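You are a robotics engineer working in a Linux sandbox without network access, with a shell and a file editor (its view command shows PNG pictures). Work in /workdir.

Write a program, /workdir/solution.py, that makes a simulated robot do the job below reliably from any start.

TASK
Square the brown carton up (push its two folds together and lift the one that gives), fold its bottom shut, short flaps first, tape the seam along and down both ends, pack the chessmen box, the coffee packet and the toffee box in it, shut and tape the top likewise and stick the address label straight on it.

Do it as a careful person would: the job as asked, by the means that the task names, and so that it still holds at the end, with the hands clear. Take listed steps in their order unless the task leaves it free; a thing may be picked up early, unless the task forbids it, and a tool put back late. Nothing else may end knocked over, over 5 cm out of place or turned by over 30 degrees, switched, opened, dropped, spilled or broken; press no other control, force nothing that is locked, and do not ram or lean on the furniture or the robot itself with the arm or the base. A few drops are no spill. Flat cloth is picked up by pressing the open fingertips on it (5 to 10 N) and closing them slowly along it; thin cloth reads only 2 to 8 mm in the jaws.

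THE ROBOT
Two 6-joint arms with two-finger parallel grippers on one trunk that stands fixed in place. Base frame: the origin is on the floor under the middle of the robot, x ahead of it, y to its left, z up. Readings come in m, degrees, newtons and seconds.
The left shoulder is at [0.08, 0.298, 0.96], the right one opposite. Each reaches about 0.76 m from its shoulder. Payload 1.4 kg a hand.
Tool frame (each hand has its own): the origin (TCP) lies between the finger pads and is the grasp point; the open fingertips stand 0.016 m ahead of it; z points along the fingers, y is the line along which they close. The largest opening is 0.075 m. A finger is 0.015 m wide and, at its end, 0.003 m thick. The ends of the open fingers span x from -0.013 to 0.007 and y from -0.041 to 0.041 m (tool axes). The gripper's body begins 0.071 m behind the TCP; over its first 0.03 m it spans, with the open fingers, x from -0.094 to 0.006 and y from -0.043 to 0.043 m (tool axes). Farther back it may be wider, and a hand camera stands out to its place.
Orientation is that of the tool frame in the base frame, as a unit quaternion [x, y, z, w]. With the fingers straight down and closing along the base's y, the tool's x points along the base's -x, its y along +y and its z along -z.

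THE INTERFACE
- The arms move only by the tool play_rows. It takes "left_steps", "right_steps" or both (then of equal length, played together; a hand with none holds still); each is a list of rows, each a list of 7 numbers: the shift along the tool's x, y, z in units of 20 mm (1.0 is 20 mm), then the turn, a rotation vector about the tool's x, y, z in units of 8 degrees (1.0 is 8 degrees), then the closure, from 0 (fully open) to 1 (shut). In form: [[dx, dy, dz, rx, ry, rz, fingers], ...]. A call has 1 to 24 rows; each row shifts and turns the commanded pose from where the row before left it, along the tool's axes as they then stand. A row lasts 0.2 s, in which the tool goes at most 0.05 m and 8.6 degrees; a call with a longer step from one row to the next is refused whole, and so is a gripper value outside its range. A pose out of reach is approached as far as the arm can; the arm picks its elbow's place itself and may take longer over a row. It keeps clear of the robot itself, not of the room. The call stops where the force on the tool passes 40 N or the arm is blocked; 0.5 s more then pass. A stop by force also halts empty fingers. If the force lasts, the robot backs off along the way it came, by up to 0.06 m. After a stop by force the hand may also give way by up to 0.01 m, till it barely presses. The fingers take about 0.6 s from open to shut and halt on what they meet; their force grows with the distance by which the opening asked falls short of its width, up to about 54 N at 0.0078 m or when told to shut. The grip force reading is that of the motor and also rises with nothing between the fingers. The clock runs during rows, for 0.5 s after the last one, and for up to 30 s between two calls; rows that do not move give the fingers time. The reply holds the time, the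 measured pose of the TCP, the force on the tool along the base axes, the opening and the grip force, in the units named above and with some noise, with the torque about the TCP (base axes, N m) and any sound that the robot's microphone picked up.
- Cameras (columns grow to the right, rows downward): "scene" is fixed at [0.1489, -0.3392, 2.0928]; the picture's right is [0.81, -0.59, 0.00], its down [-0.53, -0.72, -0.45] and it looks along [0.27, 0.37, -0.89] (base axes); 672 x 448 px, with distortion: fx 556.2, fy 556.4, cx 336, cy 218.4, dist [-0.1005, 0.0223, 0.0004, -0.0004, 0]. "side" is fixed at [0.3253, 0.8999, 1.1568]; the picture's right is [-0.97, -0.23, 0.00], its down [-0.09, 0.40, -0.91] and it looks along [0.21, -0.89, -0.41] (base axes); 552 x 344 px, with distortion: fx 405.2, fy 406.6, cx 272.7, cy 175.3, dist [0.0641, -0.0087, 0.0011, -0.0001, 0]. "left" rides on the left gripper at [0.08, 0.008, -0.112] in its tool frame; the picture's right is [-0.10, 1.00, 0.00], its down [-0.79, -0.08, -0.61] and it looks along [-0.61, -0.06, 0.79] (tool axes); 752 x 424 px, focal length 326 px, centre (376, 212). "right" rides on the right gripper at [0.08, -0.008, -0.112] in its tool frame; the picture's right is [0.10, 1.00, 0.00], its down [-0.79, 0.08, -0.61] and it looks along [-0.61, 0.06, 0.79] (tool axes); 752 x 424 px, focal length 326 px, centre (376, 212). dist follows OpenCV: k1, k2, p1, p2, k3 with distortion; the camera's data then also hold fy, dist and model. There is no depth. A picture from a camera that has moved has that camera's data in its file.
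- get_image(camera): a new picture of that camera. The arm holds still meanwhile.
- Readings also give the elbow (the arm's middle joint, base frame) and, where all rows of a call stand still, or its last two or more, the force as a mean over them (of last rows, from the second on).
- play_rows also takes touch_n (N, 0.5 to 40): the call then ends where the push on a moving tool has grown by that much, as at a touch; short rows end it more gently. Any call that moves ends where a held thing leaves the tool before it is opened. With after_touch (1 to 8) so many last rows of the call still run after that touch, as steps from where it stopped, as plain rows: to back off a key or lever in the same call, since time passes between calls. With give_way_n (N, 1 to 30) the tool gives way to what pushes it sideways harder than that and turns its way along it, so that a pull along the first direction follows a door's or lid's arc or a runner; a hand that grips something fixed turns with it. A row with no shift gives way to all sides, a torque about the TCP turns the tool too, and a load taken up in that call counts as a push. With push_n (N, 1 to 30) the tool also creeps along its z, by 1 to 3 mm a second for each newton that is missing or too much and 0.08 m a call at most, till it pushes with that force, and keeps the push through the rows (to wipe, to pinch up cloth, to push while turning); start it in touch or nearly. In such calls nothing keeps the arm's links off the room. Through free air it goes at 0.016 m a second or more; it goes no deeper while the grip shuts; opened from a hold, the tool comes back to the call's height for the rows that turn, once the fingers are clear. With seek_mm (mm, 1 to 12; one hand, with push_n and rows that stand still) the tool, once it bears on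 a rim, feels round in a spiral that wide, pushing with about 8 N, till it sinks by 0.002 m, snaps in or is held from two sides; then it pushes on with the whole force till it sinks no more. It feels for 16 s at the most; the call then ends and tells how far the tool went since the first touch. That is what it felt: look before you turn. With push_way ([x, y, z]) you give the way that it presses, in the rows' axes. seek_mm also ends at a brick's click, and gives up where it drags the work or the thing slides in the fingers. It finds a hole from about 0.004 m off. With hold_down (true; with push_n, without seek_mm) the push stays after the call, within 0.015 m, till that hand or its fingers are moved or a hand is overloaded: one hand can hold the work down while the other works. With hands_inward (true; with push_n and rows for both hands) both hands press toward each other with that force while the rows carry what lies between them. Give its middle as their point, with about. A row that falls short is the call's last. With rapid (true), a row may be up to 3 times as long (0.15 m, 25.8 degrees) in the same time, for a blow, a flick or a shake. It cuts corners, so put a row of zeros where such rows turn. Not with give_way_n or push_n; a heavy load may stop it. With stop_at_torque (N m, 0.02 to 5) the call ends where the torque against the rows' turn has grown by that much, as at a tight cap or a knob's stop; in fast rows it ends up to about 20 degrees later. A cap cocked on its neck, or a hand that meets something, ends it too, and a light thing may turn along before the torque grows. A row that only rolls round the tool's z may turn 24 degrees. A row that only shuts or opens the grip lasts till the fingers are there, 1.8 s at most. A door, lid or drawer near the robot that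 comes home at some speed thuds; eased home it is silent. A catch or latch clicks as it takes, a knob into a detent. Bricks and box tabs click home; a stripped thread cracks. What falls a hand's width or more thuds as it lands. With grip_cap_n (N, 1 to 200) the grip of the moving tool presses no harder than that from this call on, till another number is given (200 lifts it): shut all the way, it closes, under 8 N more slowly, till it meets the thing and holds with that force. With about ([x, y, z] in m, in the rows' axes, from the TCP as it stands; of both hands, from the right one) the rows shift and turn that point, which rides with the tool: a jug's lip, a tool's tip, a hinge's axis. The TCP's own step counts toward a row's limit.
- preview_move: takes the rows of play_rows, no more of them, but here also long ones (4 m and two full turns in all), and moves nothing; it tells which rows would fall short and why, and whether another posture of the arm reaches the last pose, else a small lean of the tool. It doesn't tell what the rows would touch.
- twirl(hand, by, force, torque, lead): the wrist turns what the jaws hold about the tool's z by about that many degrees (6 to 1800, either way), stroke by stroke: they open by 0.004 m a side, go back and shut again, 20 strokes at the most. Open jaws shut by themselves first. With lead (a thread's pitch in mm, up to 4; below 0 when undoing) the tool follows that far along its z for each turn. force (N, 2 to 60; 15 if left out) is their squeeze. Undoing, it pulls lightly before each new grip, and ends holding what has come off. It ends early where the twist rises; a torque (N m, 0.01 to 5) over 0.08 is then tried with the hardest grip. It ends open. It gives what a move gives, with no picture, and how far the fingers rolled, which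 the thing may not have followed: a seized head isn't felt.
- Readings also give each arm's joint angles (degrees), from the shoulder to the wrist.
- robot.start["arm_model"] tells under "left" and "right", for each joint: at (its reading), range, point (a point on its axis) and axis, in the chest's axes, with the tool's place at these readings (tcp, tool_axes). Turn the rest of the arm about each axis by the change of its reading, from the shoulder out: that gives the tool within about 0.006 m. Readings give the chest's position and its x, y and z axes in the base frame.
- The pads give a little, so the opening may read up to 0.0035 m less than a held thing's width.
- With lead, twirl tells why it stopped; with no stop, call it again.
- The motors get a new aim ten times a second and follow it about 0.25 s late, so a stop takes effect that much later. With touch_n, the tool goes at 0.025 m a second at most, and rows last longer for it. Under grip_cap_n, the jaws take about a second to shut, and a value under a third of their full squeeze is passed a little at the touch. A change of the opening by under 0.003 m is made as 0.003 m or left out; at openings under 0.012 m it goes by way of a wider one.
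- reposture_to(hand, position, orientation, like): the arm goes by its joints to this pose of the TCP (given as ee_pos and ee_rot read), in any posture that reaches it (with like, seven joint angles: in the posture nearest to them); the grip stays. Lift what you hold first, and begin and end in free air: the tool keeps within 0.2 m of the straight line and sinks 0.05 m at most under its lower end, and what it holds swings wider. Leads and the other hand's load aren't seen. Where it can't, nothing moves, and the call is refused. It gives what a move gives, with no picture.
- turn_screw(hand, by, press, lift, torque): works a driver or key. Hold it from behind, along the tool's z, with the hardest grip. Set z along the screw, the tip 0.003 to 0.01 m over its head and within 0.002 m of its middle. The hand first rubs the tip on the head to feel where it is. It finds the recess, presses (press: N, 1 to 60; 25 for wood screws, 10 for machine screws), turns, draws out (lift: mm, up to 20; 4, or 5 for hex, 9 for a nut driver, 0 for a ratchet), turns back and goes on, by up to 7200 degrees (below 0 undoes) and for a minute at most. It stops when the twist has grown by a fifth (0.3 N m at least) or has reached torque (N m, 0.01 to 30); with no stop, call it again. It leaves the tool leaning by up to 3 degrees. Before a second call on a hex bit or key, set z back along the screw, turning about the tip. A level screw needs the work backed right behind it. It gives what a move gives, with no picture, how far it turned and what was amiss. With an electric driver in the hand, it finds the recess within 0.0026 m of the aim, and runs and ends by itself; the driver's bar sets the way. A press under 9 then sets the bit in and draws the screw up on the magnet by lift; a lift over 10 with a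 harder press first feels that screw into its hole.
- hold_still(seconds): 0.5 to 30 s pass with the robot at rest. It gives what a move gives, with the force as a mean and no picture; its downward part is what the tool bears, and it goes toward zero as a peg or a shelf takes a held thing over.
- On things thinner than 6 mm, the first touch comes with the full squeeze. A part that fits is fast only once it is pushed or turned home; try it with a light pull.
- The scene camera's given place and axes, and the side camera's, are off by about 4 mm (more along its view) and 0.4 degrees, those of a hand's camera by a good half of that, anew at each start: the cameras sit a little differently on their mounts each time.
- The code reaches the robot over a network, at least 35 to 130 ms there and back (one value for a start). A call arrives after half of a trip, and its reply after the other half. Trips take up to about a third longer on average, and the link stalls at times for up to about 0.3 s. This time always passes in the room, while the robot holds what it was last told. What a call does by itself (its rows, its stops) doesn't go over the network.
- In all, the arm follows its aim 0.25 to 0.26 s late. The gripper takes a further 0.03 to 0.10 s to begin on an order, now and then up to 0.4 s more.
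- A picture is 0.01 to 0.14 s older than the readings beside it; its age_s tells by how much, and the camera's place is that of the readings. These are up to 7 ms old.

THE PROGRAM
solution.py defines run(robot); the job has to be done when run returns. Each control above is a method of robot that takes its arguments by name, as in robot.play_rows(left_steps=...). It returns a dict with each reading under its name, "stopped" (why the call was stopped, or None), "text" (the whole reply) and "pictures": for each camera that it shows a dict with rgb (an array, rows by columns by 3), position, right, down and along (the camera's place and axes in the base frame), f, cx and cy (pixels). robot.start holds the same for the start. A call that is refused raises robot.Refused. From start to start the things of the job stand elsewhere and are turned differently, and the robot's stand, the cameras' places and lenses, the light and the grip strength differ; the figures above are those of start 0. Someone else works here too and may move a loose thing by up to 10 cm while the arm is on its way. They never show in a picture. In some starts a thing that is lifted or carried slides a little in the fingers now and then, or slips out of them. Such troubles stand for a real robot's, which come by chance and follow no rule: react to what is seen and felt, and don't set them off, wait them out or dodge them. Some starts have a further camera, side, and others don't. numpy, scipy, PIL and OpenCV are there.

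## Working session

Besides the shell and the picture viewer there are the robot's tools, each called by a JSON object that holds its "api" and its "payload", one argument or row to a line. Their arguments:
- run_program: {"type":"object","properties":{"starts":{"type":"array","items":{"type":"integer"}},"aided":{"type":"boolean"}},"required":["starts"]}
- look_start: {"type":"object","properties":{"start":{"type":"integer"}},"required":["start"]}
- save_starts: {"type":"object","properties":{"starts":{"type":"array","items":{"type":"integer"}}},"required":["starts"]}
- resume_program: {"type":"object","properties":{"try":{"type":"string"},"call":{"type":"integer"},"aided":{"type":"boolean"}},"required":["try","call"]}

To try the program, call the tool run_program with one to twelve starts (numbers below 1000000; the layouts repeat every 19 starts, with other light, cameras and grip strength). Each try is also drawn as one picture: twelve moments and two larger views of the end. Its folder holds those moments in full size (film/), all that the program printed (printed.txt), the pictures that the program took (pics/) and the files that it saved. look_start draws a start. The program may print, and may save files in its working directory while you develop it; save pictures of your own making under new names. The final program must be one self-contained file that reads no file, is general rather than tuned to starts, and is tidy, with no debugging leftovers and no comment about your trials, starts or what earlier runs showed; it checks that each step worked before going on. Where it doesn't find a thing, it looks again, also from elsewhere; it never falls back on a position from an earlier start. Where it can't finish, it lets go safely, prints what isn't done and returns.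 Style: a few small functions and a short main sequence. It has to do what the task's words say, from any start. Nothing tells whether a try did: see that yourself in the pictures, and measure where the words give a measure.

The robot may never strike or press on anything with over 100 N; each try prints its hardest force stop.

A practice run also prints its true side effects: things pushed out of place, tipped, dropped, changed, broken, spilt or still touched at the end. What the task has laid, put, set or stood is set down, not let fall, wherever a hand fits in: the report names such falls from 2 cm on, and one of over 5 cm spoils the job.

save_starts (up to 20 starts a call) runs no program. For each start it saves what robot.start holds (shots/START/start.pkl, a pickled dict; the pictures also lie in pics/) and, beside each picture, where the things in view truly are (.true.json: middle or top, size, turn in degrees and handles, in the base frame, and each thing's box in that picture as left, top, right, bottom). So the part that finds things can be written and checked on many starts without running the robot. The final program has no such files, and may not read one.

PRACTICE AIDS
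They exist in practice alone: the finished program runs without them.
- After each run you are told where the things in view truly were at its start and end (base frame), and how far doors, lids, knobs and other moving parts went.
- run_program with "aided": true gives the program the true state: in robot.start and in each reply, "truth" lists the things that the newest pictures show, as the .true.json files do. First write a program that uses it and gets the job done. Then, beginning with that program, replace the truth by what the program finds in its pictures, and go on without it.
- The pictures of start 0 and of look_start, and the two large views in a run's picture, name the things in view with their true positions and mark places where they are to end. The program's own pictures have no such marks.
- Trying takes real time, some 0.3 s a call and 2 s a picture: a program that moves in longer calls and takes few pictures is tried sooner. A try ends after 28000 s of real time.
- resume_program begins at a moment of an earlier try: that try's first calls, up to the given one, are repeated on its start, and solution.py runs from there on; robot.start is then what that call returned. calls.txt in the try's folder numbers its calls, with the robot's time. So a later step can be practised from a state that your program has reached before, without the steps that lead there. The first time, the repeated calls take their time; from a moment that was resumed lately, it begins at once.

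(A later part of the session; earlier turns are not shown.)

```bash
cd /workdir && cat src/10_motion.py src/15_room.py
```

```text
import re
from contextlib import suppress
from functools import lru_cache, partial
from itertools import combinations, islice, product
from types import SimpleNamespace

import cv2
import numpy as np
from scipy.ndimage import maximum_filter1d
from scipy.spatial.distance import cdist
from scipy.spatial.transform import Rotation as Rot

HANDS = ("left", "right")
X, Y, Z = np.eye(3)


class Trouble(Exception):
    """A step didn't work."""


def require(condition, otherwise):
    if not condition:
        raise Trouble(otherwise)
    return condition


def unit(v):
    v = np.asarray(v, float)
    return v / np.linalg.norm(v)


def pose(p=(0, 0, 0), R=np.eye(3)):
    T = np.eye(4)
    T[:3, :3], T[:3, 3] = R, p
    return T


def turn(axis, degrees):
    return Rot.from_rotvec(unit(axis) * np.radians(degrees)).as_matrix()


def nudge(x):
    """A pose from a shift and a rotation vector in degrees."""
    return pose(x[:3], Rot.from_rotvec(np.radians(x[3:6])).as_matrix())


def aim(z, x):
    """The tool's axes with the fingers along z and the camera's side toward x."""
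    z = unit(z)
    y = unit(np.cross(z, x))
    return np.column_stack([np.cross(y, z), y, z])


def at(T, p):
    return np.asarray(p, float) @ T[:3, :3].T + T[:3, 3]


inv = np.linalg.inv
DOWN = aim(-Z, -X)


def apart(A, B):
    """The distance and the angle (degrees) between two poses."""
    return np.linalg.norm(A[:3, 3] - B[:3, 3]), np.degrees(Rot.from_matrix(A[:3, :3].T @ B[:3, :3]).magnitude())


def blend(A, B, s):
    w = Rot.from_matrix(A[:3, :3].T @ B[:3, :3]).as_rotvec()
    return pose(A[:3, 3] + s * (B[:3, 3] - A[:3, 3]), A[:3, :3] @ Rot.from_rotvec(s * w).as_matrix())


class Arm:
    """Closed-form kinematics of one arm. Joint angles are in degrees; the true ones differ from the readings, and the arm sits a little off its place."""

    STIFFNESS = np.radians([230, 230, 230, 12, 12, 12])
    WEIGHTS, SAG = np.array([0, 12.8, 8.8, 4.4, 0, 8.8]), np.array([0, 0.047, 0.055, 0.25, 0.25, 0])

    def __init__(self, model, chest):
        base, shoulder, _, elbow, wrist, bend, _ = np.array(model["point"]) + chest
        q, tool = np.radians(model["at"]), pose(model["tcp"] + np.array(chest), np.array(model["tool_axes"]).T)
        self.range = np.delete(model["range"], 2, axis=0)
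        self.base, self.side = np.r_[base[:2], shoulder[2]], np.sign(model["axis"][0][2])
        self.inset, self.upper, self.fore = (np.linalg.norm(d) for d in (shoulder - self.base, elbow - shoulder, wrist - elbow))
        self.crook = q[1] + q[3] - np.arccos((wrist - elbow)[2] / self.fore)
        link = unit(np.cross(model["axis"][4], model["axis"][5]))
        link *= (bend - wrist) @ link
        self.link, self.centre = np.linalg.norm(link), at(inv(tool), wrist + link)
        self.adjust(np.zeros(6), np.zeros(6))

    def adjust(self, offset, seat):
        self.offset, self.seat = offset, pose(self.base) @ nudge(seat) @ spun(Y, -0.7) @ pose(-self.base)
        self.unseat = inv(self.seat)

    def chain(self, q):
        """The tool's pose, and a point on each joint's axis with that axis."""
        a = np.radians(q)
        out = np.array([np.cos(a[0]), self.side * np.sin(a[0]), 0])
        across = np.array([-out[1], out[0], 0])
        upper, fore, link, bend = (np.sin(t) * out + np.cos(t) * Z for t in (a[1], a[1] + a[2] - self.crook, a[1:4].sum(), a[1:4].sum() + np.pi / 2))
        base, shoulder, elbow, wrist, centre = self.base + np.cumsum([0 * Z, self.inset * out, self.upper * upper, self.fore * fore, self.link * link], axis=0)
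        z = np.sin(a[4]) * link + self.side * np.cos(a[4]) * across
        y = np.sin(a[4]) * across - self.side * np.cos(a[4]) * link
        c, s = np.cos(a[5]), self.side * np.sin(a[5])
        R = np.column_stack([c * bend + s * y, c * y - s * bend, z])
        axes = np.array([self.side * Z, across, across, across, self.side * bend, self.side * z])
        return self.seat @ pose(centre - R @ self.centre, R), at(self.seat, [base, shoulder, elbow, wrist, centre, centre]), axes @ self.seat[:3, :3].T

    def solve(self, T):
        """Joint angles for a tool pose, and how many degrees they keep from their limits (below 0: out of reach)."""
        T = self.unseat @ T
        reach = at(T, self.centre) - self.base
        yaw = np.arctan2(reach[1], reach[0])
        out, across = np.array([[np.cos(yaw), np.sin(yaw), 0], [-np.sin(yaw), np.cos(yaw), 0]])
        z = T[:3, 2]
        pitch = np.pi - np.arctan2(z @ out, -z[2])
        bend = np.cos(pitch) * out - np.sin(pitch) * Z
        r, h = reach @ out - self.inset - self.link * np.sin(pitch), reach[2] - self.link * np.cos(pitch)
        cosine = (r * r + h * h - self.upper ** 2 - self.fore ** 2) / (2 * self.upper * self.fore)
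        elbow = np.arccos(np.clip(cosine, -1, 0.995))
        shoulder = np.arctan2(r, h) - np.arctan2(self.fore * np.sin(elbow), self.upper + self.fore * np.cos(elbow))
        roll = self.side * np.arctan2(-T[:3, 1] @ bend, T[:3, 0] @ bend)
        q = np.degrees([self.side * yaw, shoulder, elbow + self.crook, pitch - shoulder - elbow - self.crook, np.arccos(np.clip(self.side * z @ across, -1, 1)), roll])
        read = q - self.offset
        return q, min((read - self.range[:, 0]).min(), (self.range[:, 1] - read).min(), (0.985 - cosine) * 150)

    def droop(self, q):
        """How far each joint gives, unread, under the weight of the links beyond it."""
        T, points, axes = self.chain(q)
        levers = np.vstack([(points[:-1] + points[1:]) / 2, at(T, (-0.035, 0, -0.11))]) - points[:, None]
        torque = np.triu(levers[..., 0] * axes[:, 1:2] - levers[..., 1] * axes[:, :1]) @ self.WEIGHTS
        return self.SAG * torque + 0.1 * np.tanh(torque / 0.15)

    def sense(self, T):
        """The true joint angles at which the robot reads this pose."""
        q = self.solve(self.seat @ T)[0] + self.offset
        return q + self.droop(q)

    def jacobian(self, q):
        T, points, axes = self.chain(q)
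        return np.vstack([np.cross(axes, T[:3, 3] - points).T, axes.T])

    def order(self, T, wrench):
        """The pose to command so that the soft arm is truly at T while it exerts this force and torque."""
        q, margin = self.solve(T)
        limits = self.range.T + [[1, 1, 18, 1, 1, 1], [-1] * 6]
        require(margin > 0 or np.less(apart(self.chain(np.clip(q, *limits + self.offset))[0], T), (0.016, 6)).all(), "a pose is out of reach")
        q = q - self.offset - self.droop(q) + wrench @ self.jacobian(q) / self.STIFFNESS
        return self.unseat @ self.chain(np.clip(q, *limits))[0]


class Step:
    """A pose of the tool with the force that a point of the tool exerts there."""

    def __init__(self, T, force=(0, 0, 0), point=(0, 0, 0.016)):
        self.T, self.wrench = T, np.r_[force, np.cross(T[:3, :3] @ point, force)]

    def toward(self, other, s):
        step = Step(blend(self.T, other.T, s))
        step.wrench = self.wrench + s * (other.wrench - self.wrench)
        return step


def camera_pose(picture):
    return pose(picture["position"], Rot.from_matrix(np.column_stack([picture[k] for k in ("right", "down", "along")])).as_matrix())


def short_steps(lines):
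    """The hands' poses after the first ones, with others between them where a step is too long for a row."""
    for last, line in zip(lines, lines[1:]):
        n = 1 + int(max(max(np.array(apart(last[h], line[h])) / (0.048, 8.4)) for h in line))
        yield from ({h: blend(last[h], line[h], (k + 1) / n) for h in line} for k in range(n))


def row(A, B, closure):
    D = inv(A) @ B
    return np.r_[D[:3, 3] / 0.02, Rot.from_matrix(D[:3, :3]).as_rotvec(degrees=True) / 8, closure].tolist()


class Body:
    """Moves both hands through true poses and keeps the latest readings."""

    def __init__(self, robot):
        self.robot, self.now, self.heard, self.clamped, self.astray = robot, robot.start, "", {}, set()
        self.arm = {h: Arm(self.now["arm_model"][h], self.now["chest position"]) for h in HANDS}
        self.told = {h: self.read(h) for h in HANDS}
        self.goal = {h: Step(self.tool(h)) for h in HANDS}
        self.closure = {h: 0.0 for h in HANDS}
        self.load = {h: (0, np.zeros(3)) for h in HANDS}
        self.lens = {h: inv(self.told[h]) @ camera_pose(self.now["pictures"][h]) for h in HANDS}
        self.mount = {camera: np.zeros(6) for camera in self.now["pictures"]}

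    def read(self, hand):
        return pose(self.now[hand + "_ee_pos"], Rot.from_quat(self.now[hand + "_ee_rot"]).as_matrix())

    def joints(self, hand):
        return self.arm[hand].sense(self.read(hand))

    def tool(self, hand):
        return self.arm[hand].chain(self.joints(hand))[0]

    def lag(self, hand):
        return (self.tool(hand) - self.goal[hand].T)[:3, 3]

    def opening(self, hand):
        return self.now[hand + "_opening"]

    def holds(self, hand):
        return self.opening(hand) > 0.8 * self.clamped[hand] - 0.001

    def picture(self, camera):
        return self.robot.get_image(camera=camera)["pictures"][camera]

    def order(self, hand, step):
        weight, centre = self.load[hand]
        return self.arm[hand].order(step.T, step.wrench + Step(step.T, weight * Z, centre).wrench)

    def play(self, tracks, **options):
        """Play the steps, one a row where they are short enough. Losing touch with what isn't clamped doesn't end them."""
        lines = [{h: self.order(h, step) for h, step in zip(tracks, steps)} for steps in zip(*tracks.values())]
        while lines:
            lines = list(short_steps([self.told, *lines]))
            rows = {h + "_steps": [row(a[h], b[h], self.closure[h]) for a, b in zip([self.told, *lines], lines[:24])] for h in tracks}
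            self.now = self.robot.play_rows(**rows, **options)
            self.heard += str(self.now.get("heard", ""))
            why = self.now["stopped"] or next((f"{k}: {v}" for k, v in self.now.items() if "out of reach" in k), None)
            self.told.update(lines[:24][-1])
            if why:
                self.told, self.astray = {h: self.read(h) for h in HANDS}, set(HANDS)
                print("   stop:", why[:70])  # dbg
            if why and "left the tool" not in why or not all(map(self.holds, self.clamped)):
                self.goal = {h: Step(self.tool(h)) for h in HANDS}
                self.clamped = {h: width * self.holds(h) for h, width in self.clamped.items()}
                raise Trouble(why or "a thing has slipped from the fingers")
            lines = lines[int(re.search(r"row (\d+)|$", why)[1] or 1) if why else 24:]
        self.goal.update({h: track[-1] for h, track in tracks.items()})

    def move(self, speed=0.15, spin=35, rest=0, **ways):
        """Each named hand goes straight through its poses or steps; the hands keep time with each other."""
        ways = {h: [self.goal[h]] + [s if isinstance(s, Step) else Step(s) for s in (w if isinstance(w, list) else [w])] for h, w in ways.items()}
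        tracks = {h: [] for h in ways}
        for i in range(1, max(map(len, ways.values()))):
            legs = {h: (w[min(i - 1, len(w) - 1)], w[min(i, len(w) - 1)]) for h, w in ways.items()}
            seconds = max(max(np.array(apart(a.T, b.T)) / (speed, spin)) + np.linalg.norm(a.wrench[:3] - b.wrench[:3]) / 20 for a, b in legs.values())
            n = max(1, int(np.ceil(seconds / 0.2 - 1e-6)))
            for h, (a, b) in legs.items():
                tracks[h] += [a.toward(b, (k + 1) / n) for k in range(n)]
        self.play({h: t + t[-1:] * rest for h, t in tracks.items()})

    def pair(self, steps, **pace):
        """Both hands go through steps that are given side by side."""
        self.move(**dict(zip(HANDS, map(list, zip(*steps)))), **pace)

    def swing(self, hand, way, speed=0.2, spin=38, rest=0):
        """Go through these joint angles on straight lines of the joints."""
        arm, track = self.arm[hand], []
        for q0, q1 in zip(way, way[1:]):
            poses = [arm.chain(q)[0] for q in np.linspace(q0, q1, 11)]
            n = int(np.ceil(50 * max(max(d / speed, a / spin) for d, a in map(apart, poses, poses[1:])))) or 1
            track += [Step(arm.chain(q)[0]) for q in np.linspace(q0, q1, n + 1)[1:]]
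        if hand in self.astray:
            self.play({hand: track[:2]})
            self.realign(hand)
            track = track[2:] or track[-1:]
        self.play({hand: track + track[-1:] * rest})

    def realign(self, hand):
        """A stop leaves the commanded pose uncertain; in free air it can be set anew."""
        T = self.told[hand]
        self.astray.discard(hand)
        self.now = self.robot.reposture_to(hand=hand, position=T[:3, 3].tolist(), orientation=Rot.from_matrix(T[:3, :3]).as_quat().tolist(), like=list(self.now[hand + "_joint angles"]))

    def wait(self, seconds):
        self.now = self.robot.hold_still(seconds=seconds)

    def grip(self, hand, closure, rows=1, **options):
        self.closure[hand] = closure
        self.clamped.pop(hand, None)
        self.play({hand: [self.goal[hand]] * rows}, **options)


TIP = 0.016


def tip(p, R, point=(0, 0, TIP)):
    """The tool pose that puts this point of the tool at p."""
    return pose(np.asarray(p) - R @ point, R)


def up(T, height):
    return pose(height * Z) @ T


def back(T, distance):
    return T @ pose(-distance * Z)


def spun(axis, degrees):
    return pose(R=turn(axis, degrees))


def leaning(azimuth, lean, tilt=0):
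    """Tool axes with the fingers pointing down and toward an azimuth, the camera behind and below them."""
    return turn(Z, azimuth) @ turn(Y, -lean) @ turn(X, tilt) @ DOWN


def hand_balls():
    """Balls (x, y, z, radius, finger's side) that fill the gripper, in its tool frame."""
    balls = [(x, y, -0.084, 0.015, 0) for x in np.linspace(-0.082, -0.006, 5) for y in np.linspace(-0.031, 0.031, 4)]
    balls += [(-0.044, 0, z, 0.03, 0) for z in (-0.115, -0.14, -0.166)]
    balls += [(x, 0, -0.126, 0.007, 0) for x in (0, 0.02, 0.04, 0.06)] + [(0.09, 0, -0.126, 0.021, 0)]
    for depth in (0.002, 0.012, 0.024, 0.036, 0.048, 0.06, 0.074):
        r, back = 0.0015 + 0.12 * depth, -0.001 - 0.7 * depth - 5.5 * depth ** 2
        balls += [(x, side * r, TIP - depth, r, side) for side in (-1, 1) for x in np.linspace(0.007 - r, back, 2 + int(depth / 0.015))]
    return np.array(balls)


HAND = hand_balls()


CUBE = np.array([[i, j, k] for i in (0, 1) for j in (0, 1) for k in (0, 1)])
EDGES = np.array([(a, a | bit) for a in range(8) for bit in (1, 2, 4) if not a & bit])


def block(x, y, z):
    """The corners of a box with these spans."""
    return np.where(CUBE, [x[1], y[1], z[1]], [x[0], y[0], z[0]]).astype(float)


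TRUNK = np.array([block((-0.12, 0.16), (-0.47, 0.47), (0.79, 0.877)), block((-0.08, 0), (-0.04, 0.04), (0.87, 2))]
                 + [block((0.02, 0.12), (y - 0.045, y + 0.045), (0.87, 1)) for y in (-0.3, 0.3)])


def balls(arm, q, gap):
    """Centres and radii of balls that fill the hand, wrist and forearm."""
    T, points, axes = arm.chain(q)
    elbow, wrist, centre = points[2:5]
    behind, beam = -arm.side * axes[4], 0.88 * (elbow - wrist) + 0.22 * np.cross(axes[1], elbow - wrist)
    links = [centre + 0.07 * behind, (centre + wrist) / 2 + 0.055 * behind, *np.linspace(wrist, wrist + beam, 7), elbow]
    return np.vstack([at(T, HAND[:, :3] + np.outer(HAND[:, 4], gap / 2 * Y)), links]), np.r_[HAND[:, 3], [0.037] * len(links)]


def upper_arm(arm, q):
    return np.linspace(*arm.chain(q)[1][1:3], 7)


def hulls(arm, q, gap):
    """Convex shapes that hold the fingers, the hand and the links."""
    centres, radii = balls(arm, q, gap)
    T, points, _ = arm.chain(q)
    cubes = np.r_[centres, points[1:2]][:, None] + np.r_[radii + 0.005, 0.045][:, None, None] * (2 * CUBE - 1) @ T[:3, :3].T
    hand, links = cubes[:len(HAND)], cubes[len(HAND):]
    return [part.reshape(-1, 3) for part in (hand[HAND[:, 4] < 0], hand[HAND[:, 4] > 0], hand[:23], hand[23:28], np.r_[hand[22:23], links[:3]], links[2:-1], links[-2:])]


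def distances(points, boxes):
    """How far each point lies outside each box."""
    sides = boxes[:, [4, 2, 1]] - boxes[:, :1]
    size = np.linalg.norm(sides, axis=2)
    axes = sides / size[..., None]
    d = np.abs((points @ axes.reshape(-1, 3).T).reshape(len(points), -1, 3) - np.einsum("bij,bj->bi", axes, boxes.mean(1))) - size / 2
    return np.linalg.norm(np.maximum(d, 0), axis=2) + np.minimum(d.max(2), 0)


LATTICE = np.prod(1 - np.abs(np.array(list(product(np.linspace(0, 1, 5), repeat=3)))[:, None] - CUBE), axis=2)


def between(thing, boxes):
    """The distance between a thing and some boxes."""
    return min(distances((LATTICE @ a).reshape(-1, 3), b).min() for a, b in ((thing.solid(), boxes), (boxes, thing.solid())))


class Thing:
    """Boxes in a frame of their own; the first so many of them show in its colour."""

    def __init__(self, T, parts, colour=None, coloured=None):
        self.pose, self.parts, self.colour, self.coloured = T, np.reshape(parts, (-1, 8, 3)), colour, coloured
        self.size = np.ptp(self.parts[0], axis=0)

    def boxes(self):
        return at(self.pose, self.parts)

    solid = boxes

    def moved(self, T):
        return Thing(T, self.parts, self.colour, self.coloured)

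    def varied(self, x):
        return self.moved(self.pose @ nudge(x))

    def spread(self):
        """How far the thing may be from its known pose when it slides and turns on the table."""
        across = np.abs(self.pose[2, :3]).round()
        return np.r_[0.00001 + 0.015 * (1 - across), 0.001 + 8 * across]


class Room:
    """What stands around the robot, the places planned for the work, and ways that keep clear."""

    def __init__(self, body):
        self.body, self.packed, self.lost, self.sealed, self.fold_height = body, [], set(), False, 0.0013
        self.things, self.places, self.held, self.homes, self.seen = {}, {}, {}, {}, {}

    def besides(self, **things):
        """This room with some things added or replaced, for planning."""
        room = Room(self.body)
        room.things = {**self.things, **things}
        return room

    def spare(self, thing, skip=(), overhang=0.0):
        """The room that a thing would have on the table."""
        points = thing.solid().reshape(-1, 3)
        low, high = self.things["table"].parts[0, [0, 7], :2]
        others = np.concatenate([t.solid() for name, t in self.things.items() if name not in (*skip, "table")])
        return min(between(thing, others), np.minimum(points[:, :2] - low, high - points[:, :2]).min() + overhang)

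    def shape(self, hand, q, gap=None):
        arm = self.body.arm[hand]
        centres, radii = balls(arm, q, self.body.opening(hand) if gap is None else gap)
        if hand in self.held:
            name, grip = self.held[hand]
            centres = np.vstack([centres, *at(arm.chain(q)[0] @ inv(grip), LATTICE[::4] @ self.things[name].parts)])
        return centres, np.pad(radii, (0, len(centres) - len(radii)))

    def gauge(self, hand, skip=(), gap=None):
        """A function that tells the room left around this arm at given joint angles."""
        skip = (*skip, *(name for name, _ in self.held.values()))
        boxes = np.concatenate([thing.boxes() for name, thing in self.things.items() if name not in skip])
        other = HANDS[hand == "left"]
        posture = self.body.arm[other].solve(REST[other])[0] if "resting" in skip else self.body.joints(other)
        theirs, sizes = map(np.concatenate, zip(self.shape(other, posture), (upper_arm(self.body.arm[other], posture), [0.07] * 7)))

        def clearance(q):
            centres, radii = self.shape(hand, q, gap)
            if "fingers" in skip:
                radii[:len(HAND)][HAND[:, 2] > -0.04] = -1
            upper = upper_arm(self.body.arm[hand], q)
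            own = min((distances(centres, TRUNK).min(1) - radii).min(), (cdist(centres[:28], upper).min(1) - radii[:28]).min() - 0.042)
            if own < 0.04:
                read, fat = balls(self.body.arm[hand], q - self.body.arm[hand].offset, gap or 0)
                own = min(own, (distances(at(self.body.arm[hand].unseat, read), TRUNK).min(1) - fat).min() - 0.009)
            near = min((distances(centres, boxes).min(1) - radii).min(), 4 * own)
            return near if other in skip else min(near, (cdist(centres, theirs) - radii[:, None] - sizes).min() - 0.025 * ("resting" in skip))
        return clearance

    def choose(self, options, skip, gap, fits=None, least=0.15):
        """Of options (poses by hand, handicap, result), the result of the one that the arms take most easily, or None.

        An option's ease runs from 0 to 1; fits(result) may lower it."""
        gauge = lru_cache(partial(self.gauge, skip=skip if "resting" in skip else (*skip, *HANDS), gap=gap))
        best, chosen = -np.inf, None
        for ways, handicap, result in sorted(options, key=lambda option: option[1]):
            ease, needed, postures = 1, max(least, best + handicap), []
            for hand, T in ((h, T) for h, poses in ways.items() for T in poses if ease > needed):
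                q, margin = self.body.arm[hand].solve(T)
                ease = min(ease, margin / 15, (80 - abs(q[4] - 90)) / 15)
                postures.append((hand, q))
            for hand, q in postures:
                ease = min(ease, gauge(hand)(q) / 0.015) if ease > needed else ease
            ease = min(ease, fits(result)) if fits and ease > needed else ease
            if ease > needed:
                best, chosen = ease - handicap, result
                self.ease = (round(float(ease), 2), round(float(handicap), 2))  # dbg
        return chosen

    def travel(self, hand, T, keep=0.025, skip=(), **pace):
        """Take the hand to a pose through free air."""
        arm = self.body.arm[hand]
        clearance = self.gauge(hand, skip, max(self.body.opening(hand), 0.075 * (1 - self.body.closure[hand])))
        for margin in (keep, keep / 2, keep / 5):
            way = find_way(arm, clearance, self.body.goal[hand].T, T, margin)
            if way:
                return self.body.swing(hand, way, **pace)
            print("   travel", hand, "lacks", margin)  # dbg
        raise Trouble(f"there is no free way for the {hand} hand")


LEVERS = np.radians([0.4, 0.4, 0.35, 0.25, 0.2, 0.12])


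def find_way(arm, clearance, start, goal, keep):
    """Joint angles between which straight moves keep clear, found by growing a tree from either end."""
    rng = np.random.default_rng(0)
    ends = np.array([arm.solve(start)[0], arm.solve(goal)[0]])
    tight = np.array([clearance(q) for q in ends]) - 0.003

    def free(a, b):
        qs = rng.permutation(np.linspace(a, b, 2 + int(np.abs(a - b) @ LEVERS / 0.015)))
        return all(clearance(q) >= min(keep, *(tight + 0.12 * np.abs(ends - q) @ LEVERS)) for q in qs)

    if free(*ends):
        return list(ends)
    trees = [[[q]] for q in ends]
    for n in range(600):
        tree, other = trees[n % 2], trees[1 - n % 2]
        branch = tree[-1] if n < 8 else tree[rng.integers(len(tree))]
        spread = rng.normal(0, rng.uniform(0.2, 1), 6) * (n >= 8)
        q, margin = arm.solve(pose(0.04 * Z + 0.08 * spread[:3]) @ arm.chain(branch[-1])[0] @ nudge(spread * [0, 0, 0, 20, 20, 20]))
        if margin > 3 and free(branch[-1], q):
            tree.append(branch + [q])
            nearest = min(other, key=lambda b: np.abs(b[-1] - q) @ LEVERS)
            for mate in (nearest, other[-1]):
                if free(q, mate[-1]):
                    way = (tree[-1] + mate[::-1])[::1 - n % 2 * 2]
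                    for k in range(len(way) - 2, 0, -1):
                        if free(way[k - 1], way[k + 1]):
                            del way[k]
                    return way
    return None
```

```bash
cd /workdir && cat src/20_vision.py src/25_gun.py; sed -n 1,20p src/60_label.py; grep -n "def brick" -A14 src/*.py | head -60; cat src/90_debug.py
```

```text
def ramp(value, low, high):
    return np.clip((value - low) / (high - low), 0, 1)


def sample(image, uv):
    flat = np.asarray(uv, np.float32).reshape(len(uv), -1, 2)
    return cv2.remap(image, flat[..., 0], flat[..., 1], cv2.INTER_LINEAR, borderValue=np.nan).reshape(np.shape(uv)[:-1])


class View:
    """A picture, its camera and the part of it that the robot hides."""

    def __init__(self, body, camera):
        picture = body.picture(camera)
        self.body, self.camera, self.given = body, camera, camera_pose(picture)
        self.focal = np.array([picture["f"], picture.get("fy", picture["f"])])
        self.centre = np.array([picture["cx"], picture["cy"]]) - 0.5
        self.dist = picture.get("dist", np.zeros(5))
        self.read = {h: self.given @ inv(body.lens[h]) if h == camera else body.read(h) for h in HANDS}
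        self.gaps = {h: body.opening(h) for h in HANDS}
        rgb = cv2.GaussianBlur(picture["rgb"].astype(np.float32), (0, 0), 0.7)
        self.size = rgb.shape[:2]
        self.place()
        table = self.cover([block((0.2, 0.8), (-0.5, 0.7), (TABLE, TABLE))]) & ~self.hidden
        grey = (np.ptp(rgb, axis=2) < 0.2 * rgb.max(2)) & (rgb.max(2) > 60)
        grey = rgb[grey & table if (grey & table).sum() > 2000 else grey]
        self.rgb = rgb / (np.median(grey / grey.mean(1, keepdims=True), axis=0) * np.median(grey) if len(grey) else np.float32(150))

    def eye(self):
        T = self.given
        if self.camera in HANDS:
            arm = self.body.arm[self.camera]
            T = arm.chain(arm.sense(self.read[self.camera]))[0] @ self.body.lens[self.camera]
        return T @ nudge(self.body.mount[self.camera])

    def place(self):
        self.pose = self.eye()
        self.hidden = self.cover([*TRUNK] + [s for h, arm in self.body.arm.items() for s in hulls(arm, arm.sense(self.read[h]), self.gaps[h])])

    def pixels(self, p):
        """Where points in the camera's own frame show."""
        k1, k2, p1, p2, k3 = self.dist
        x, y = np.moveaxis(p[..., :2] / np.maximum(p[..., 2:], 0.004), -1, 0)
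        r = np.minimum(x * x + y * y, 1.5)
        g = 1 + r * (k1 + r * (k2 + r * k3))
        return np.stack([x * g + 2 * p1 * x * y + p2 * (r + 2 * x * x), y * g + p1 * (r + 2 * y * y) + 2 * p2 * x * y], -1) * self.focal + self.centre

    def local(self, p):
        return at(inv(self.pose), p)

    def project(self, p):
        return self.pixels(self.local(p))

    def cover(self, shapes):
        """The mask of convex shapes, given by their corners."""
        mask = np.zeros(self.size, np.uint8)
        for p in map(self.local, shapes):
            front, behind = p[p[:, 2] > 0.03], p[p[:, 2] <= 0.03, None]
            if len(front):
                cuts = front + (behind - front) * (front[:, 2:] - 0.03) / (front - behind)[..., 2:]
                cv2.fillConvexPoly(mask, cv2.convexHull(self.pixels(np.vstack([front, *cuts])).round().astype(np.int32)), 1)
        return mask > 0

    def score(self, colour, cover=()):
        """How much each pixel has of a colour; NaN where it is hidden."""
        r, g, b = np.moveaxis(self.rgb, -1, 0)
        warmth, hue = (r - b) / (np.maximum(r, b) + 0.08), (g - b) / np.maximum(r - b, 0.01)
        ramps = {"brown": [(warmth, 0.1, 0.45), (hue, 0.36, 0.5)], "wood": [(warmth, 0.08, 0.32), (hue, 0.15, 0.3)],
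                 "red": [(warmth, 0.08, 0.35), (hue, 0.35, 0.2)], "warm": [(warmth, 0.1, 0.5)], "blue": [(warmth, -0.04, -0.22)],
                 "tape": [(warmth, 0, 1)], "grey": [(abs(warmth), 0.35, 0.1), (g, 0.35, 0.55)], "white": [(b, 0.45, 1.1)], "bright": [(b, 0.45, 1.5)]}[colour]
        return np.where(self.hidden | self.cover(cover), np.nan, np.prod([ramp(*args) for args in ramps], axis=0)).astype(np.float32)


def outline(view, boxes, spacing=4):
    """Points on the silhouette of boxes, as weights on their corners, with their outward normals."""
    corners = boxes.reshape(-1, 3)
    pairs = (EDGES + 8 * np.arange(len(boxes))[:, None, None]).reshape(-1, 2)
    along = np.diff(view.pixels(corners)[pairs], axis=1)[:, 0]
    length = np.linalg.norm(along, axis=1)
    counts = np.minimum(length / spacing, 24).astype(int) * (length > 2 * spacing) * (corners[pairs, 2] > 0.02).all(1)
    edge = np.repeat(np.arange(len(pairs)), counts)
    s = np.concatenate([(np.arange(n) + 0.5) / max(n, 1) for n in counts])
    weights = np.zeros((len(edge), len(corners)))
    weights[np.arange(len(edge))[:, None], pairs[edge]] = np.column_stack([1 - s, s])
    uv = view.pixels(weights @ corners)
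    normal = along[edge][:, ::-1] * [1, -1] / length[edge, None]
    covered = np.zeros((2, len(uv)), bool)
    for box in boxes:
        hull = cv2.convexHull(view.pixels(box).astype(np.float32))[:, 0]
        side = np.roll(hull, -1, 0) - hull
        for gap in (0.05, 3, -0.05, -3):
            d = (uv + gap * normal)[:, None] - hull
            covered[int(gap < 0)] |= (side[:, 0] * d[..., 1] - side[:, 1] * d[..., 0] >= 0).all(1)
    normal[covered[0]] *= -1
    keep = covered[0] != covered[1]
    return weights[keep], normal[keep]


def match(view, score, boxes, reach):
    """Pairs outline points with the nearest clear fall of the score; also tells how many of them are in view."""
    weights, normal = outline(view, boxes)
    p = weights @ boxes.reshape(-1, 3)
    scale = view.focal[0] / p[:, 2]
    reach = np.clip(reach * scale, 2.5, 60)
    steps = np.arange(-4.5 - int(reach.max(initial=3)), 5 + int(reach.max(initial=3)), 0.5)
    line = view.pixels(p)[:, None] + steps[:, None] * normal[:, None]
    values = sample(score, line) if len(p) else line[..., 0]
    near = values[:, 5:-11] + values[:, 7:-9] - values[:, 9:-7] - values[:, 11:-5]
    wide = values[:, 2:-14] - values[:, 14:-2]
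    merit = np.nan_to_num((near + wide) * (wide > 0.25))
    far = np.abs(steps[8:-8]) / reach[:, None]
    merit *= (merit >= maximum_filter1d(merit, 7)) * (far < 1) * (1 - 0.6 * far)
    found = merit.max(1) > 0
    target = line[np.arange(len(p)), merit.argmax(1) + 8]
    return [a[found] for a in (weights, normal, target, reach)], np.isfinite(wide[:, wide.shape[1] // 2]).sum()


def fit(views, scores, model, spread, reaches):
    """Adjust x from zero until model(x), boxes in each camera's frame, lies on the pictured outlines.

    Returns x and the share of the outline that is met."""
    x = np.zeros(len(spread))
    for reach in reaches:
        seen, shown = zip(*(match(view, score, boxes, reach) for view, score, boxes in zip(views, scores, model(x))))

        def misses(x):
            return np.concatenate([((v.pixels(w @ b.reshape(-1, 3)) - t) * n).sum(1) / r for v, b, (w, n, t, r) in zip(views, model(x), seen)])

        r, step = misses(x), 0 * x
        J = np.column_stack([(misses(x + 0.01 * d) - r) / 0.01 for d in np.diag(spread)])
        for scale in (1, 0.5, 0.3, 0.2, 0.2, 0.2):
            w = 3 / (1 + ((r + J @ step) / scale) ** 2) ** 1.5
            H = J.T * w @ J + np.eye(len(x))
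            step = -np.linalg.solve(H, J.T @ (w * r) + x / spread)
        x += step * spread
    return x, len(r) / max(sum(shown), 20)


CELL = 0.005


def cells(x, y, z):
    return np.stack(np.broadcast_arrays(*np.mgrid[x[0]:x[1] + CELL / 2:CELL, y[0]:y[1] + CELL / 2:CELL], z), -1)


def fuse(views, scores, points):
    """The mean score of points over the views that show them, the steeper the weightier; NaN where none does."""
    layers = np.array([sample(score, view.project(points)) for view, score in zip(views, scores)])
    rays = np.array([view.pose[:3, 3] - points for view in views]) ** 2
    weights = np.isfinite(layers) * (rays[..., 2] / rays.sum(-1)) ** 2
    return np.nansum(layers * weights, 0) / np.where(weights.any(0), weights.sum(0), np.nan)


def search(views, scores, thing, area, yaws, taken=TRUNK):
    """The thing, shifted within an area and turned so that its colour fills it and doesn't surround it."""
    solid, middle = thing.solid(), thing.pose[:3, 3] * (1, 1, 0)
    low, high = solid[..., 2].min(), solid[..., 2].max()
    n = 5 + int(np.linalg.norm((solid - middle)[..., :2], axis=-1).max() / CELL)
    rim, places = np.array([-n, n]) * CELL, cells(*area, low + 0.004)
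    merit = np.tile(-1.0 * (distances(places.reshape(-1, 3), taken).min(1) < 0.012).reshape(places.shape[:2]), (len(yaws), 1, 1))
    for z in low + (high - low) * np.linspace(0.72, 0.1, 1 + int((high - low) / 0.07)):
        layer, local = np.nan_to_num(fuse(views, scores, cells(*(area + rim), z)), nan=0.4), cells(rim, rim, z)
        for sums, yaw in zip(merit, yaws):
            d = distances(middle + local.reshape(-1, 3) @ turn(Z, yaw), solid).min(1).reshape(local.shape[:2])
            inside, ring = d < 0.001, (d > 0.004) & (d < 0.018)
            sums += cv2.filter2D(layer, -1, inside / inside.sum() - ring / ring.sum())[n:, n:][:len(sums), :sums.shape[1]]
    k, i, j = np.unravel_index(merit.argmax(), merit.shape)
    return thing.moved(pose(places[i, j] * (1, 1, 0), turn(Z, yaws[k])) @ pose(-middle) @ thing.pose)


def disc(radius, z, n):
    """So many boxes, laid across each other, that together are nearly round."""
    half = radius * np.tan(np.pi / 2 / n)
    return np.array([block((-radius, radius), (-half, half), z) @ turn(Z, 180 * k / n) for k in range(n)])


ROLLER, ROLL, RADIUS = np.array([0.231, -0.033, 0]), np.array([0.128, 0.027, 0]), 0.012
GUN = [block((-0.06, 0.064), (-0.0105, 0.0105), (-0.014, 0.014)), *(ROLL + disc(0.0515, (-0.026, 0.027), 5)), ROLLER + block((-0.06, 0.012), (-0.012, 0.026), (-0.029, 0.026))]


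def gun_grip(lean, facing=1):
    """The tool's pose in the gun's frame, with its camera toward the nose or (facing -1) away from it."""
    return tip((0.055 if facing > 0 else 0.005 + 0.001 * lean, 0, -0.019), turn(Y, -lean) @ aim(-Z, facing * X))


def brick(size, colour):
    return Thing(pose((0, 0, TABLE + size[2] / 2)), (CUBE - 0.5) * size, colour)


GOODS = {"chessmen box": brick((0.125, 0.055, 0.042), "wood"), "coffee packet": brick((0.105, 0.056, 0.04), "red"), "toffee box": brick((0.09, 0.05, 0.034), "blue")}
LYING = aim(-X, -Y)
MODELS = {"carton": Carton(pose((0, 0, TABLE + 0.0063), LYING), 2), "gun": Thing(pose((0, 0, TABLE + 0.029)), GUN, "warm", 6),
          "label": Thing(pose((0, 0, TABLE + 0.075)), block((-0.057, 0.057), (-0.038, 0.038), (0, 0.0003)), "white"), **GOODS}
FEEDER = block((-0.033, 0.085), (-0.06, 0.06), (-0.075, -0.001))


STRIP = 0.0285
STUCK, HINGE = pose((0, -0.025, TOP)), np.array([-STRIP, -0.038, 0])


def pinch(azimuth):
    """The right hand's pose in the label's frame, with the jaws on a corner of its free end."""
    return tip(HINGE - 0.011 * X, turn(Z, azimuth) @ aim(X, Y), (-0.018, 0, 0))


PINCHES = [pinch(azimuth) for azimuth in (50, 55, 45, 60, 65, 70)]


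def peeling(bend):
    """Poses of the label's bent-up end as it rises about the other end, and last above that."""
    arc = [tip(HINGE + 3 * STRIP * (X - turn(Y, slope) @ X), turn(Y, bend), HINGE) for slope in np.linspace(14, bend + 12, 4)]
    return arc + [up(arc[-1], 0.035)]


src/25_gun.py:18:def brick(size, colour):
src/25_gun.py-19-    return Thing(pose((0, 0, TABLE + size[2] / 2)), (CUBE - 0.5) * size, colour)
src/25_gun.py-20-
src/25_gun.py-21-
src/25_gun.py-22-GOODS = {"chessmen box": brick((0.125, 0.055, 0.042), "wood"), "coffee packet": brick((0.105, 0.056, 0.04), "red"), "toffee box": brick((0.09, 0.05, 0.034), "blue")}
src/25_gun.py-23-LYING = aim(-X, -Y)
src/25_gun.py-24-MODELS = {"carton": Carton(pose((0, 0, TABLE + 0.0063), LYING), 2), "gun": Thing(pose((0, 0, TABLE + 0.029)), GUN, "warm", 6),
src/25_gun.py-25-          "label": Thing(pose((0, 0, TABLE + 0.075)), block((-0.057, 0.057), (-0.038, 0.038), (0, 0.0003)), "white"), **GOODS}
src/25_gun.py-26-FEEDER = block((-0.033, 0.085), (-0.06, 0.06), (-0.075, -0.001))
--
src/55_goods.py:11:def brick_grip(good, azimuth, lean, along=0.0, tilt=0):
src/55_goods.py-12-    """The tool's pose in a good's frame, with the jaws across its width."""
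src/55_goods.py-13-    return spun(Z, azimuth) @ pose((along, 0, good.size[2] / 2 - 0.006 - 0.00015 * max(lean, 0)), turn(X, tilt) @ leaning(0, lean))
src/55_goods.py-14-
src/55_goods.py-15-
src/55_goods.py-16-def grips_on(room, name):
src/55_goods.py-17-    """The hands and grips, with handicaps, that can take a good where it lies."""
src/55_goods.py-18-    good = room.things[name]
src/55_goods.py-19-    grips = [(hand, brick_grip(good, azimuth, lean, -end * (good.size[0] / 2 - 0.025), tilt), 0.4 * end + lean / 400 + abs(tilt) / 30)
src/55_goods.py-20-             for hand, azimuth, lean, end, tilt in product(HANDS, (0, 180), range(0, 51, 10), (0, 1), (0, -10, 10))]
src/55_goods.py-21-    grips = [g for g in grips if room.body.arm[g[0]].solve(good.pose @ g[1])[1] > 3]
src/55_goods.py-22-    return [(hand, grip, cost) for hand, grip, cost in grips if room.choose([({hand: from_above(grip, good.pose)}, 0, True)], (name,), 0.075)]
src/55_goods.py-23-
src/55_goods.py-24-
src/55_goods.py-25-def packing_grip(room, name, good):


import pickle
import sys
import time
import traceback

np.set_printoptions(precision=4, suppress=True, linewidth=200)


Body.force = lambda self, hand: np.array(self.now[hand + "_ft_force"])


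def heading(T):
    return np.degrees(np.arctan2(T[1, 0], T[0, 0]))


def true_carton(T, last=None):
    """pose (z toward the true bottom), angle, folds of (true top, true bottom)."""
    sides = ("front", "right", "back", "left")
    angle = next((T[f"brown carton {s} wall"]["now"] for s in ("left", "right") if f"brown carton {s} wall" in T), 90)
    folds = [[T.get(f"brown carton {s} {e} flap", {}).get("now", last[2][k][i] if last else 0) for i, s in enumerate(sides)] for k, e in enumerate(("top", "bottom"))]
    M = Carton(np.eye(4), angle, *folds).boxes().mean(1)
    names = [n for s in sides for n in ("brown carton" if s == "front" else f"brown carton {s} wall", f"brown carton {s} top flap", f"brown carton {s} bottom flap")]
    A, B = np.array([(m, T[n]["centre"]) for m, n in zip(M, names) if n in T]).transpose(1, 0, 2)
    R = Rot.align_vectors(B - B.mean(0), A - A.mean(0))[0].as_matrix()
    return pose(B.mean(0) - R @ A.mean(0), R), angle, folds


def truly(b, name, like=None):
    T = {t["name"]: t for t in getattr(b.robot, "truth", None) or []}
    if name == "carton" and sum("carton" in n for n in T) > 3:
        b.last = P, a, f = true_carton(T, getattr(b, "last", None))
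        return Carton(P, a, *f).renamed(like.pose[:3, :3] if like else turn(Z, 50))
    t = T.get(dict(gun="red tape gun", label="address label").get(name, name))
    if t:
        thing = MODELS[name].moved(pose(t["centre"], turn(Z, t["yaw"] + 90 * (name == "label"))) @ pose((-0.093, -0.017, 0) if name == "gun" else (0, 0, 0)))
        thing.tilt = t.get("tilt")
        return thing


def report(room, name, thing, met, tries):
    b = room.body
    t = truly(b, name, thing)
    e = ""
    if t:
        e = f"err={((thing.pose - t.pose)[:3, 3] * 1000).round().astype(int)} {(heading(thing.pose) - heading(t.pose) + 90) % 180 - 90:.1f}" + (f" a{thing.angle - t.angle:.0f}" if name == "carton" else f" tilt {t.tilt}" * bool(t.tilt))
    if met < 0.45 or name == "carton" or tries == 0 or (t and (np.linalg.norm((thing.pose - t.pose)[:3, 3]) > 0.008 or abs((heading(thing.pose) - heading(t.pose) + 90) % 180 - 90) > 4)):
      print(f"  see #{getattr(b.robot, 'n', 0)} {name[:6]} met={met:.2f}/{tries}", thing if name == "carton" else f"{thing.pose[:3, 3].round(3)} yaw={heading(thing.pose):.0f}", e)


def check(b, room, tag):
    if hasattr(b, "dry"):
        return b.dry(tag)
    for c in globals().get("CAMS", ()):
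        b.picture(c)
    lag = lambda h: np.round((at(b.tool(h), TIP * Z) - at(b.goal[h].T, TIP * Z)) * 1000).astype(int)
    print(f" {tag} #{b.robot.n}", tag not in ("gripped", "put") and truly(b, "carton", room.things.get("carton")) or "", *[f"| {h[0]} {lag(h)} {apart(b.tool(h), b.goal[h].T)[1]:.0f}d F={b.force(h).round().astype(int)} o={b.opening(h) * 1000:.1f}" for h in HANDS if apart(b.goal[h].T, REST[h])[0] > 0.02 and (h in room.held or not room.held)], b.now.get("heard", "")[:30])


_check = check


def check(b, room, tag):
    _check(b, room, tag)
    if tag in ("pushed", "stowed") and room.packed and not hasattr(b, "dry") and truly(b, "carton"):
        c = truly(b, "carton", room.things["carton"])
        print("    inside", *[f"{t['name'][:4]} {(at(inv(c.pose), t['centre']) * 1000).round().astype(int)} y{(t['yaw'] - heading(c.pose) + 90) % 180 - 90:.0f} t{t.get('tilt')}" for t in b.robot.truth if t["name"] in GOODS and t["name"] not in room.things])


def troubled(b, room):
    print("   at", "/".join(f"{f.name}" for f in traceback.extract_tb(sys.exc_info()[2])[1:]), f"#{b.robot.n}", [round(b.opening(h) * 1000, 1) for h in HANDS], b.heard[-30:])
    b.troubles = getattr(b, "troubles", 0) + 1
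    if b.troubles > globals().get("TROUBLES", 12):
        raise RuntimeError("enough")


def true_roller(b, c):
    C = truly(b, "carton", c)
    for t in b.robot.truth or []:
        if "gun" in t["name"] and C:
            h = t["handles"][0]
            m, h = at(inv(up(C.pose, TOP)), [t["centre"], h["centre"] if isinstance(h, dict) else h])
            z = complex(*(m - h)[::2]) / complex(0.093, -0.017)
            p = complex(*m[::2]) + z / abs(z) * complex(0.231 - 0.093, 0.05)
            return f"true {p.real * 1000:.0f} {(h[1] + (m - h)[1] * 2.48) * 1000:.0f} {p.imag * 1000:.0f} s{np.degrees(np.angle(-z)):.0f} c{(at(inv(c.pose), C.pose[:3, 3]) * 1000).round().astype(int)}"
    return ""


def rolled(b, c, grip):
    if not hasattr(b, "dry"):
        P = at(inv(c.pose) @ b.tool("left") @ inv(grip), ROLLER) - TOP * Z
        print(f"  roller #{b.robot.n}", (P * 1000).round().astype(int), (b.force("left") @ c.pose[:3, :3]).round().astype(int), true_roller(b, c), f"o={b.opening('left') * 1000:.1f}", b.now.get("heard", "")[:40])
        for k in globals().get("CAMS", ()):
            b.picture(k)


class Logged:
    """Counts and records the calls."""

    def __init__(self, robot, first=0):
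        self.robot, self.start, self.Refused, self.n, self.log, self.truth = robot, robot.start, robot.Refused, first, [], None
        self.states = {}

    def __getattr__(self, name):
        def call(**k):
            self.states[self.n] = pickle.dumps(snapshot(*self.owner, None))
            r = getattr(self.robot, name)(**k)
            self.n += 1
            self.truth = (self.truth or []) * (name == "get_image") + (r.get("truth") or [])
            self.log.append(dict(n=self.n, name=name, args={a: v for a, v in k.items() if "steps" not in a}, **{a: v for a, v in r.items() if a not in ("pictures", "text")}))
            return r
        return call


def plain(v):
    if isinstance(v, (Thing, Carton, Step, Arm)):
        return ("object", type(v).__name__, plain(vars(v)))
    return {k: plain(x) for k, x in v.items()} if isinstance(v, dict) else type(v)(map(plain, v)) if isinstance(v, (list, tuple)) else v


def revive(v):
    if isinstance(v, tuple) and len(v) == 3 and isinstance(v[0], str) and v[0] == "object":
        o = object.__new__(globals()[v[1]])
        vars(o).update(revive(v[2]))
        return o
    return {k: revive(x) for k, x in v.items()} if isinstance(v, dict) else type(v)(map(revive, v)) if isinstance(v, (list, tuple)) else v


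def snapshot(b, room, k):
    s = plain(dict(k=k, n=b.robot.n, body={a: v for a, v in vars(b).items() if a not in ("robot", "now")}, room={a: v for a, v in vars(room).items() if a != "body"}))
    try:
        pickle.dumps(s)
        return s
    except Exception as e:
        print("no snapshot", e)


def mark(b, room, k, text):
    print(f"== {k} {text} #{getattr(b.robot, 'n', 0)} t={b.now['time']:.0f} cpu={time.process_time():.0f}")
    if not hasattr(b, "dry"):
        pickle.dump(snapshot(b, room, k), open(f"state{k}.pkl", "wb"))


final_run = run


def run(robot):
    state, last = None, 99
    if "STATES" in globals():
        now = robot.start if "time" in robot.start else robot.hold_still(seconds=0.5)
        _, raw, last = min(STATES, key=lambda s: abs(s[0] - now["time"]))
        state = revive(pickle.loads(raw))
        state["n"] += now is not robot.start
    robot = Logged(robot, state["n"] if state else 0)
    if state:
        b = object.__new__(Body)
        vars(b).update({"clamped": {}, "astray": set(), **state["body"]}, robot=robot, now=now)
    else:
        b = Body(robot)
    room = Room(b)
    vars(room).update(state["room"] if state else {})
    robot.owner = b, room
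    try:
        if "test" in globals():
            test(b, room)
        else:
            work(b, room, state["k"] if state else 0, last)
    except Exception:
        print("".join(l[:150] + "\n" for l in traceback.format_exc().split("\n") if "~~" not in l and "^^" not in l))
    pickle.dump(robot.log, open("log.pkl", "wb"))
    pickle.dump({**robot.states, robot.n: pickle.dumps(snapshot(b, room, None))}, open("states.pkl", "wb"))
    print(" " * 3000)
```

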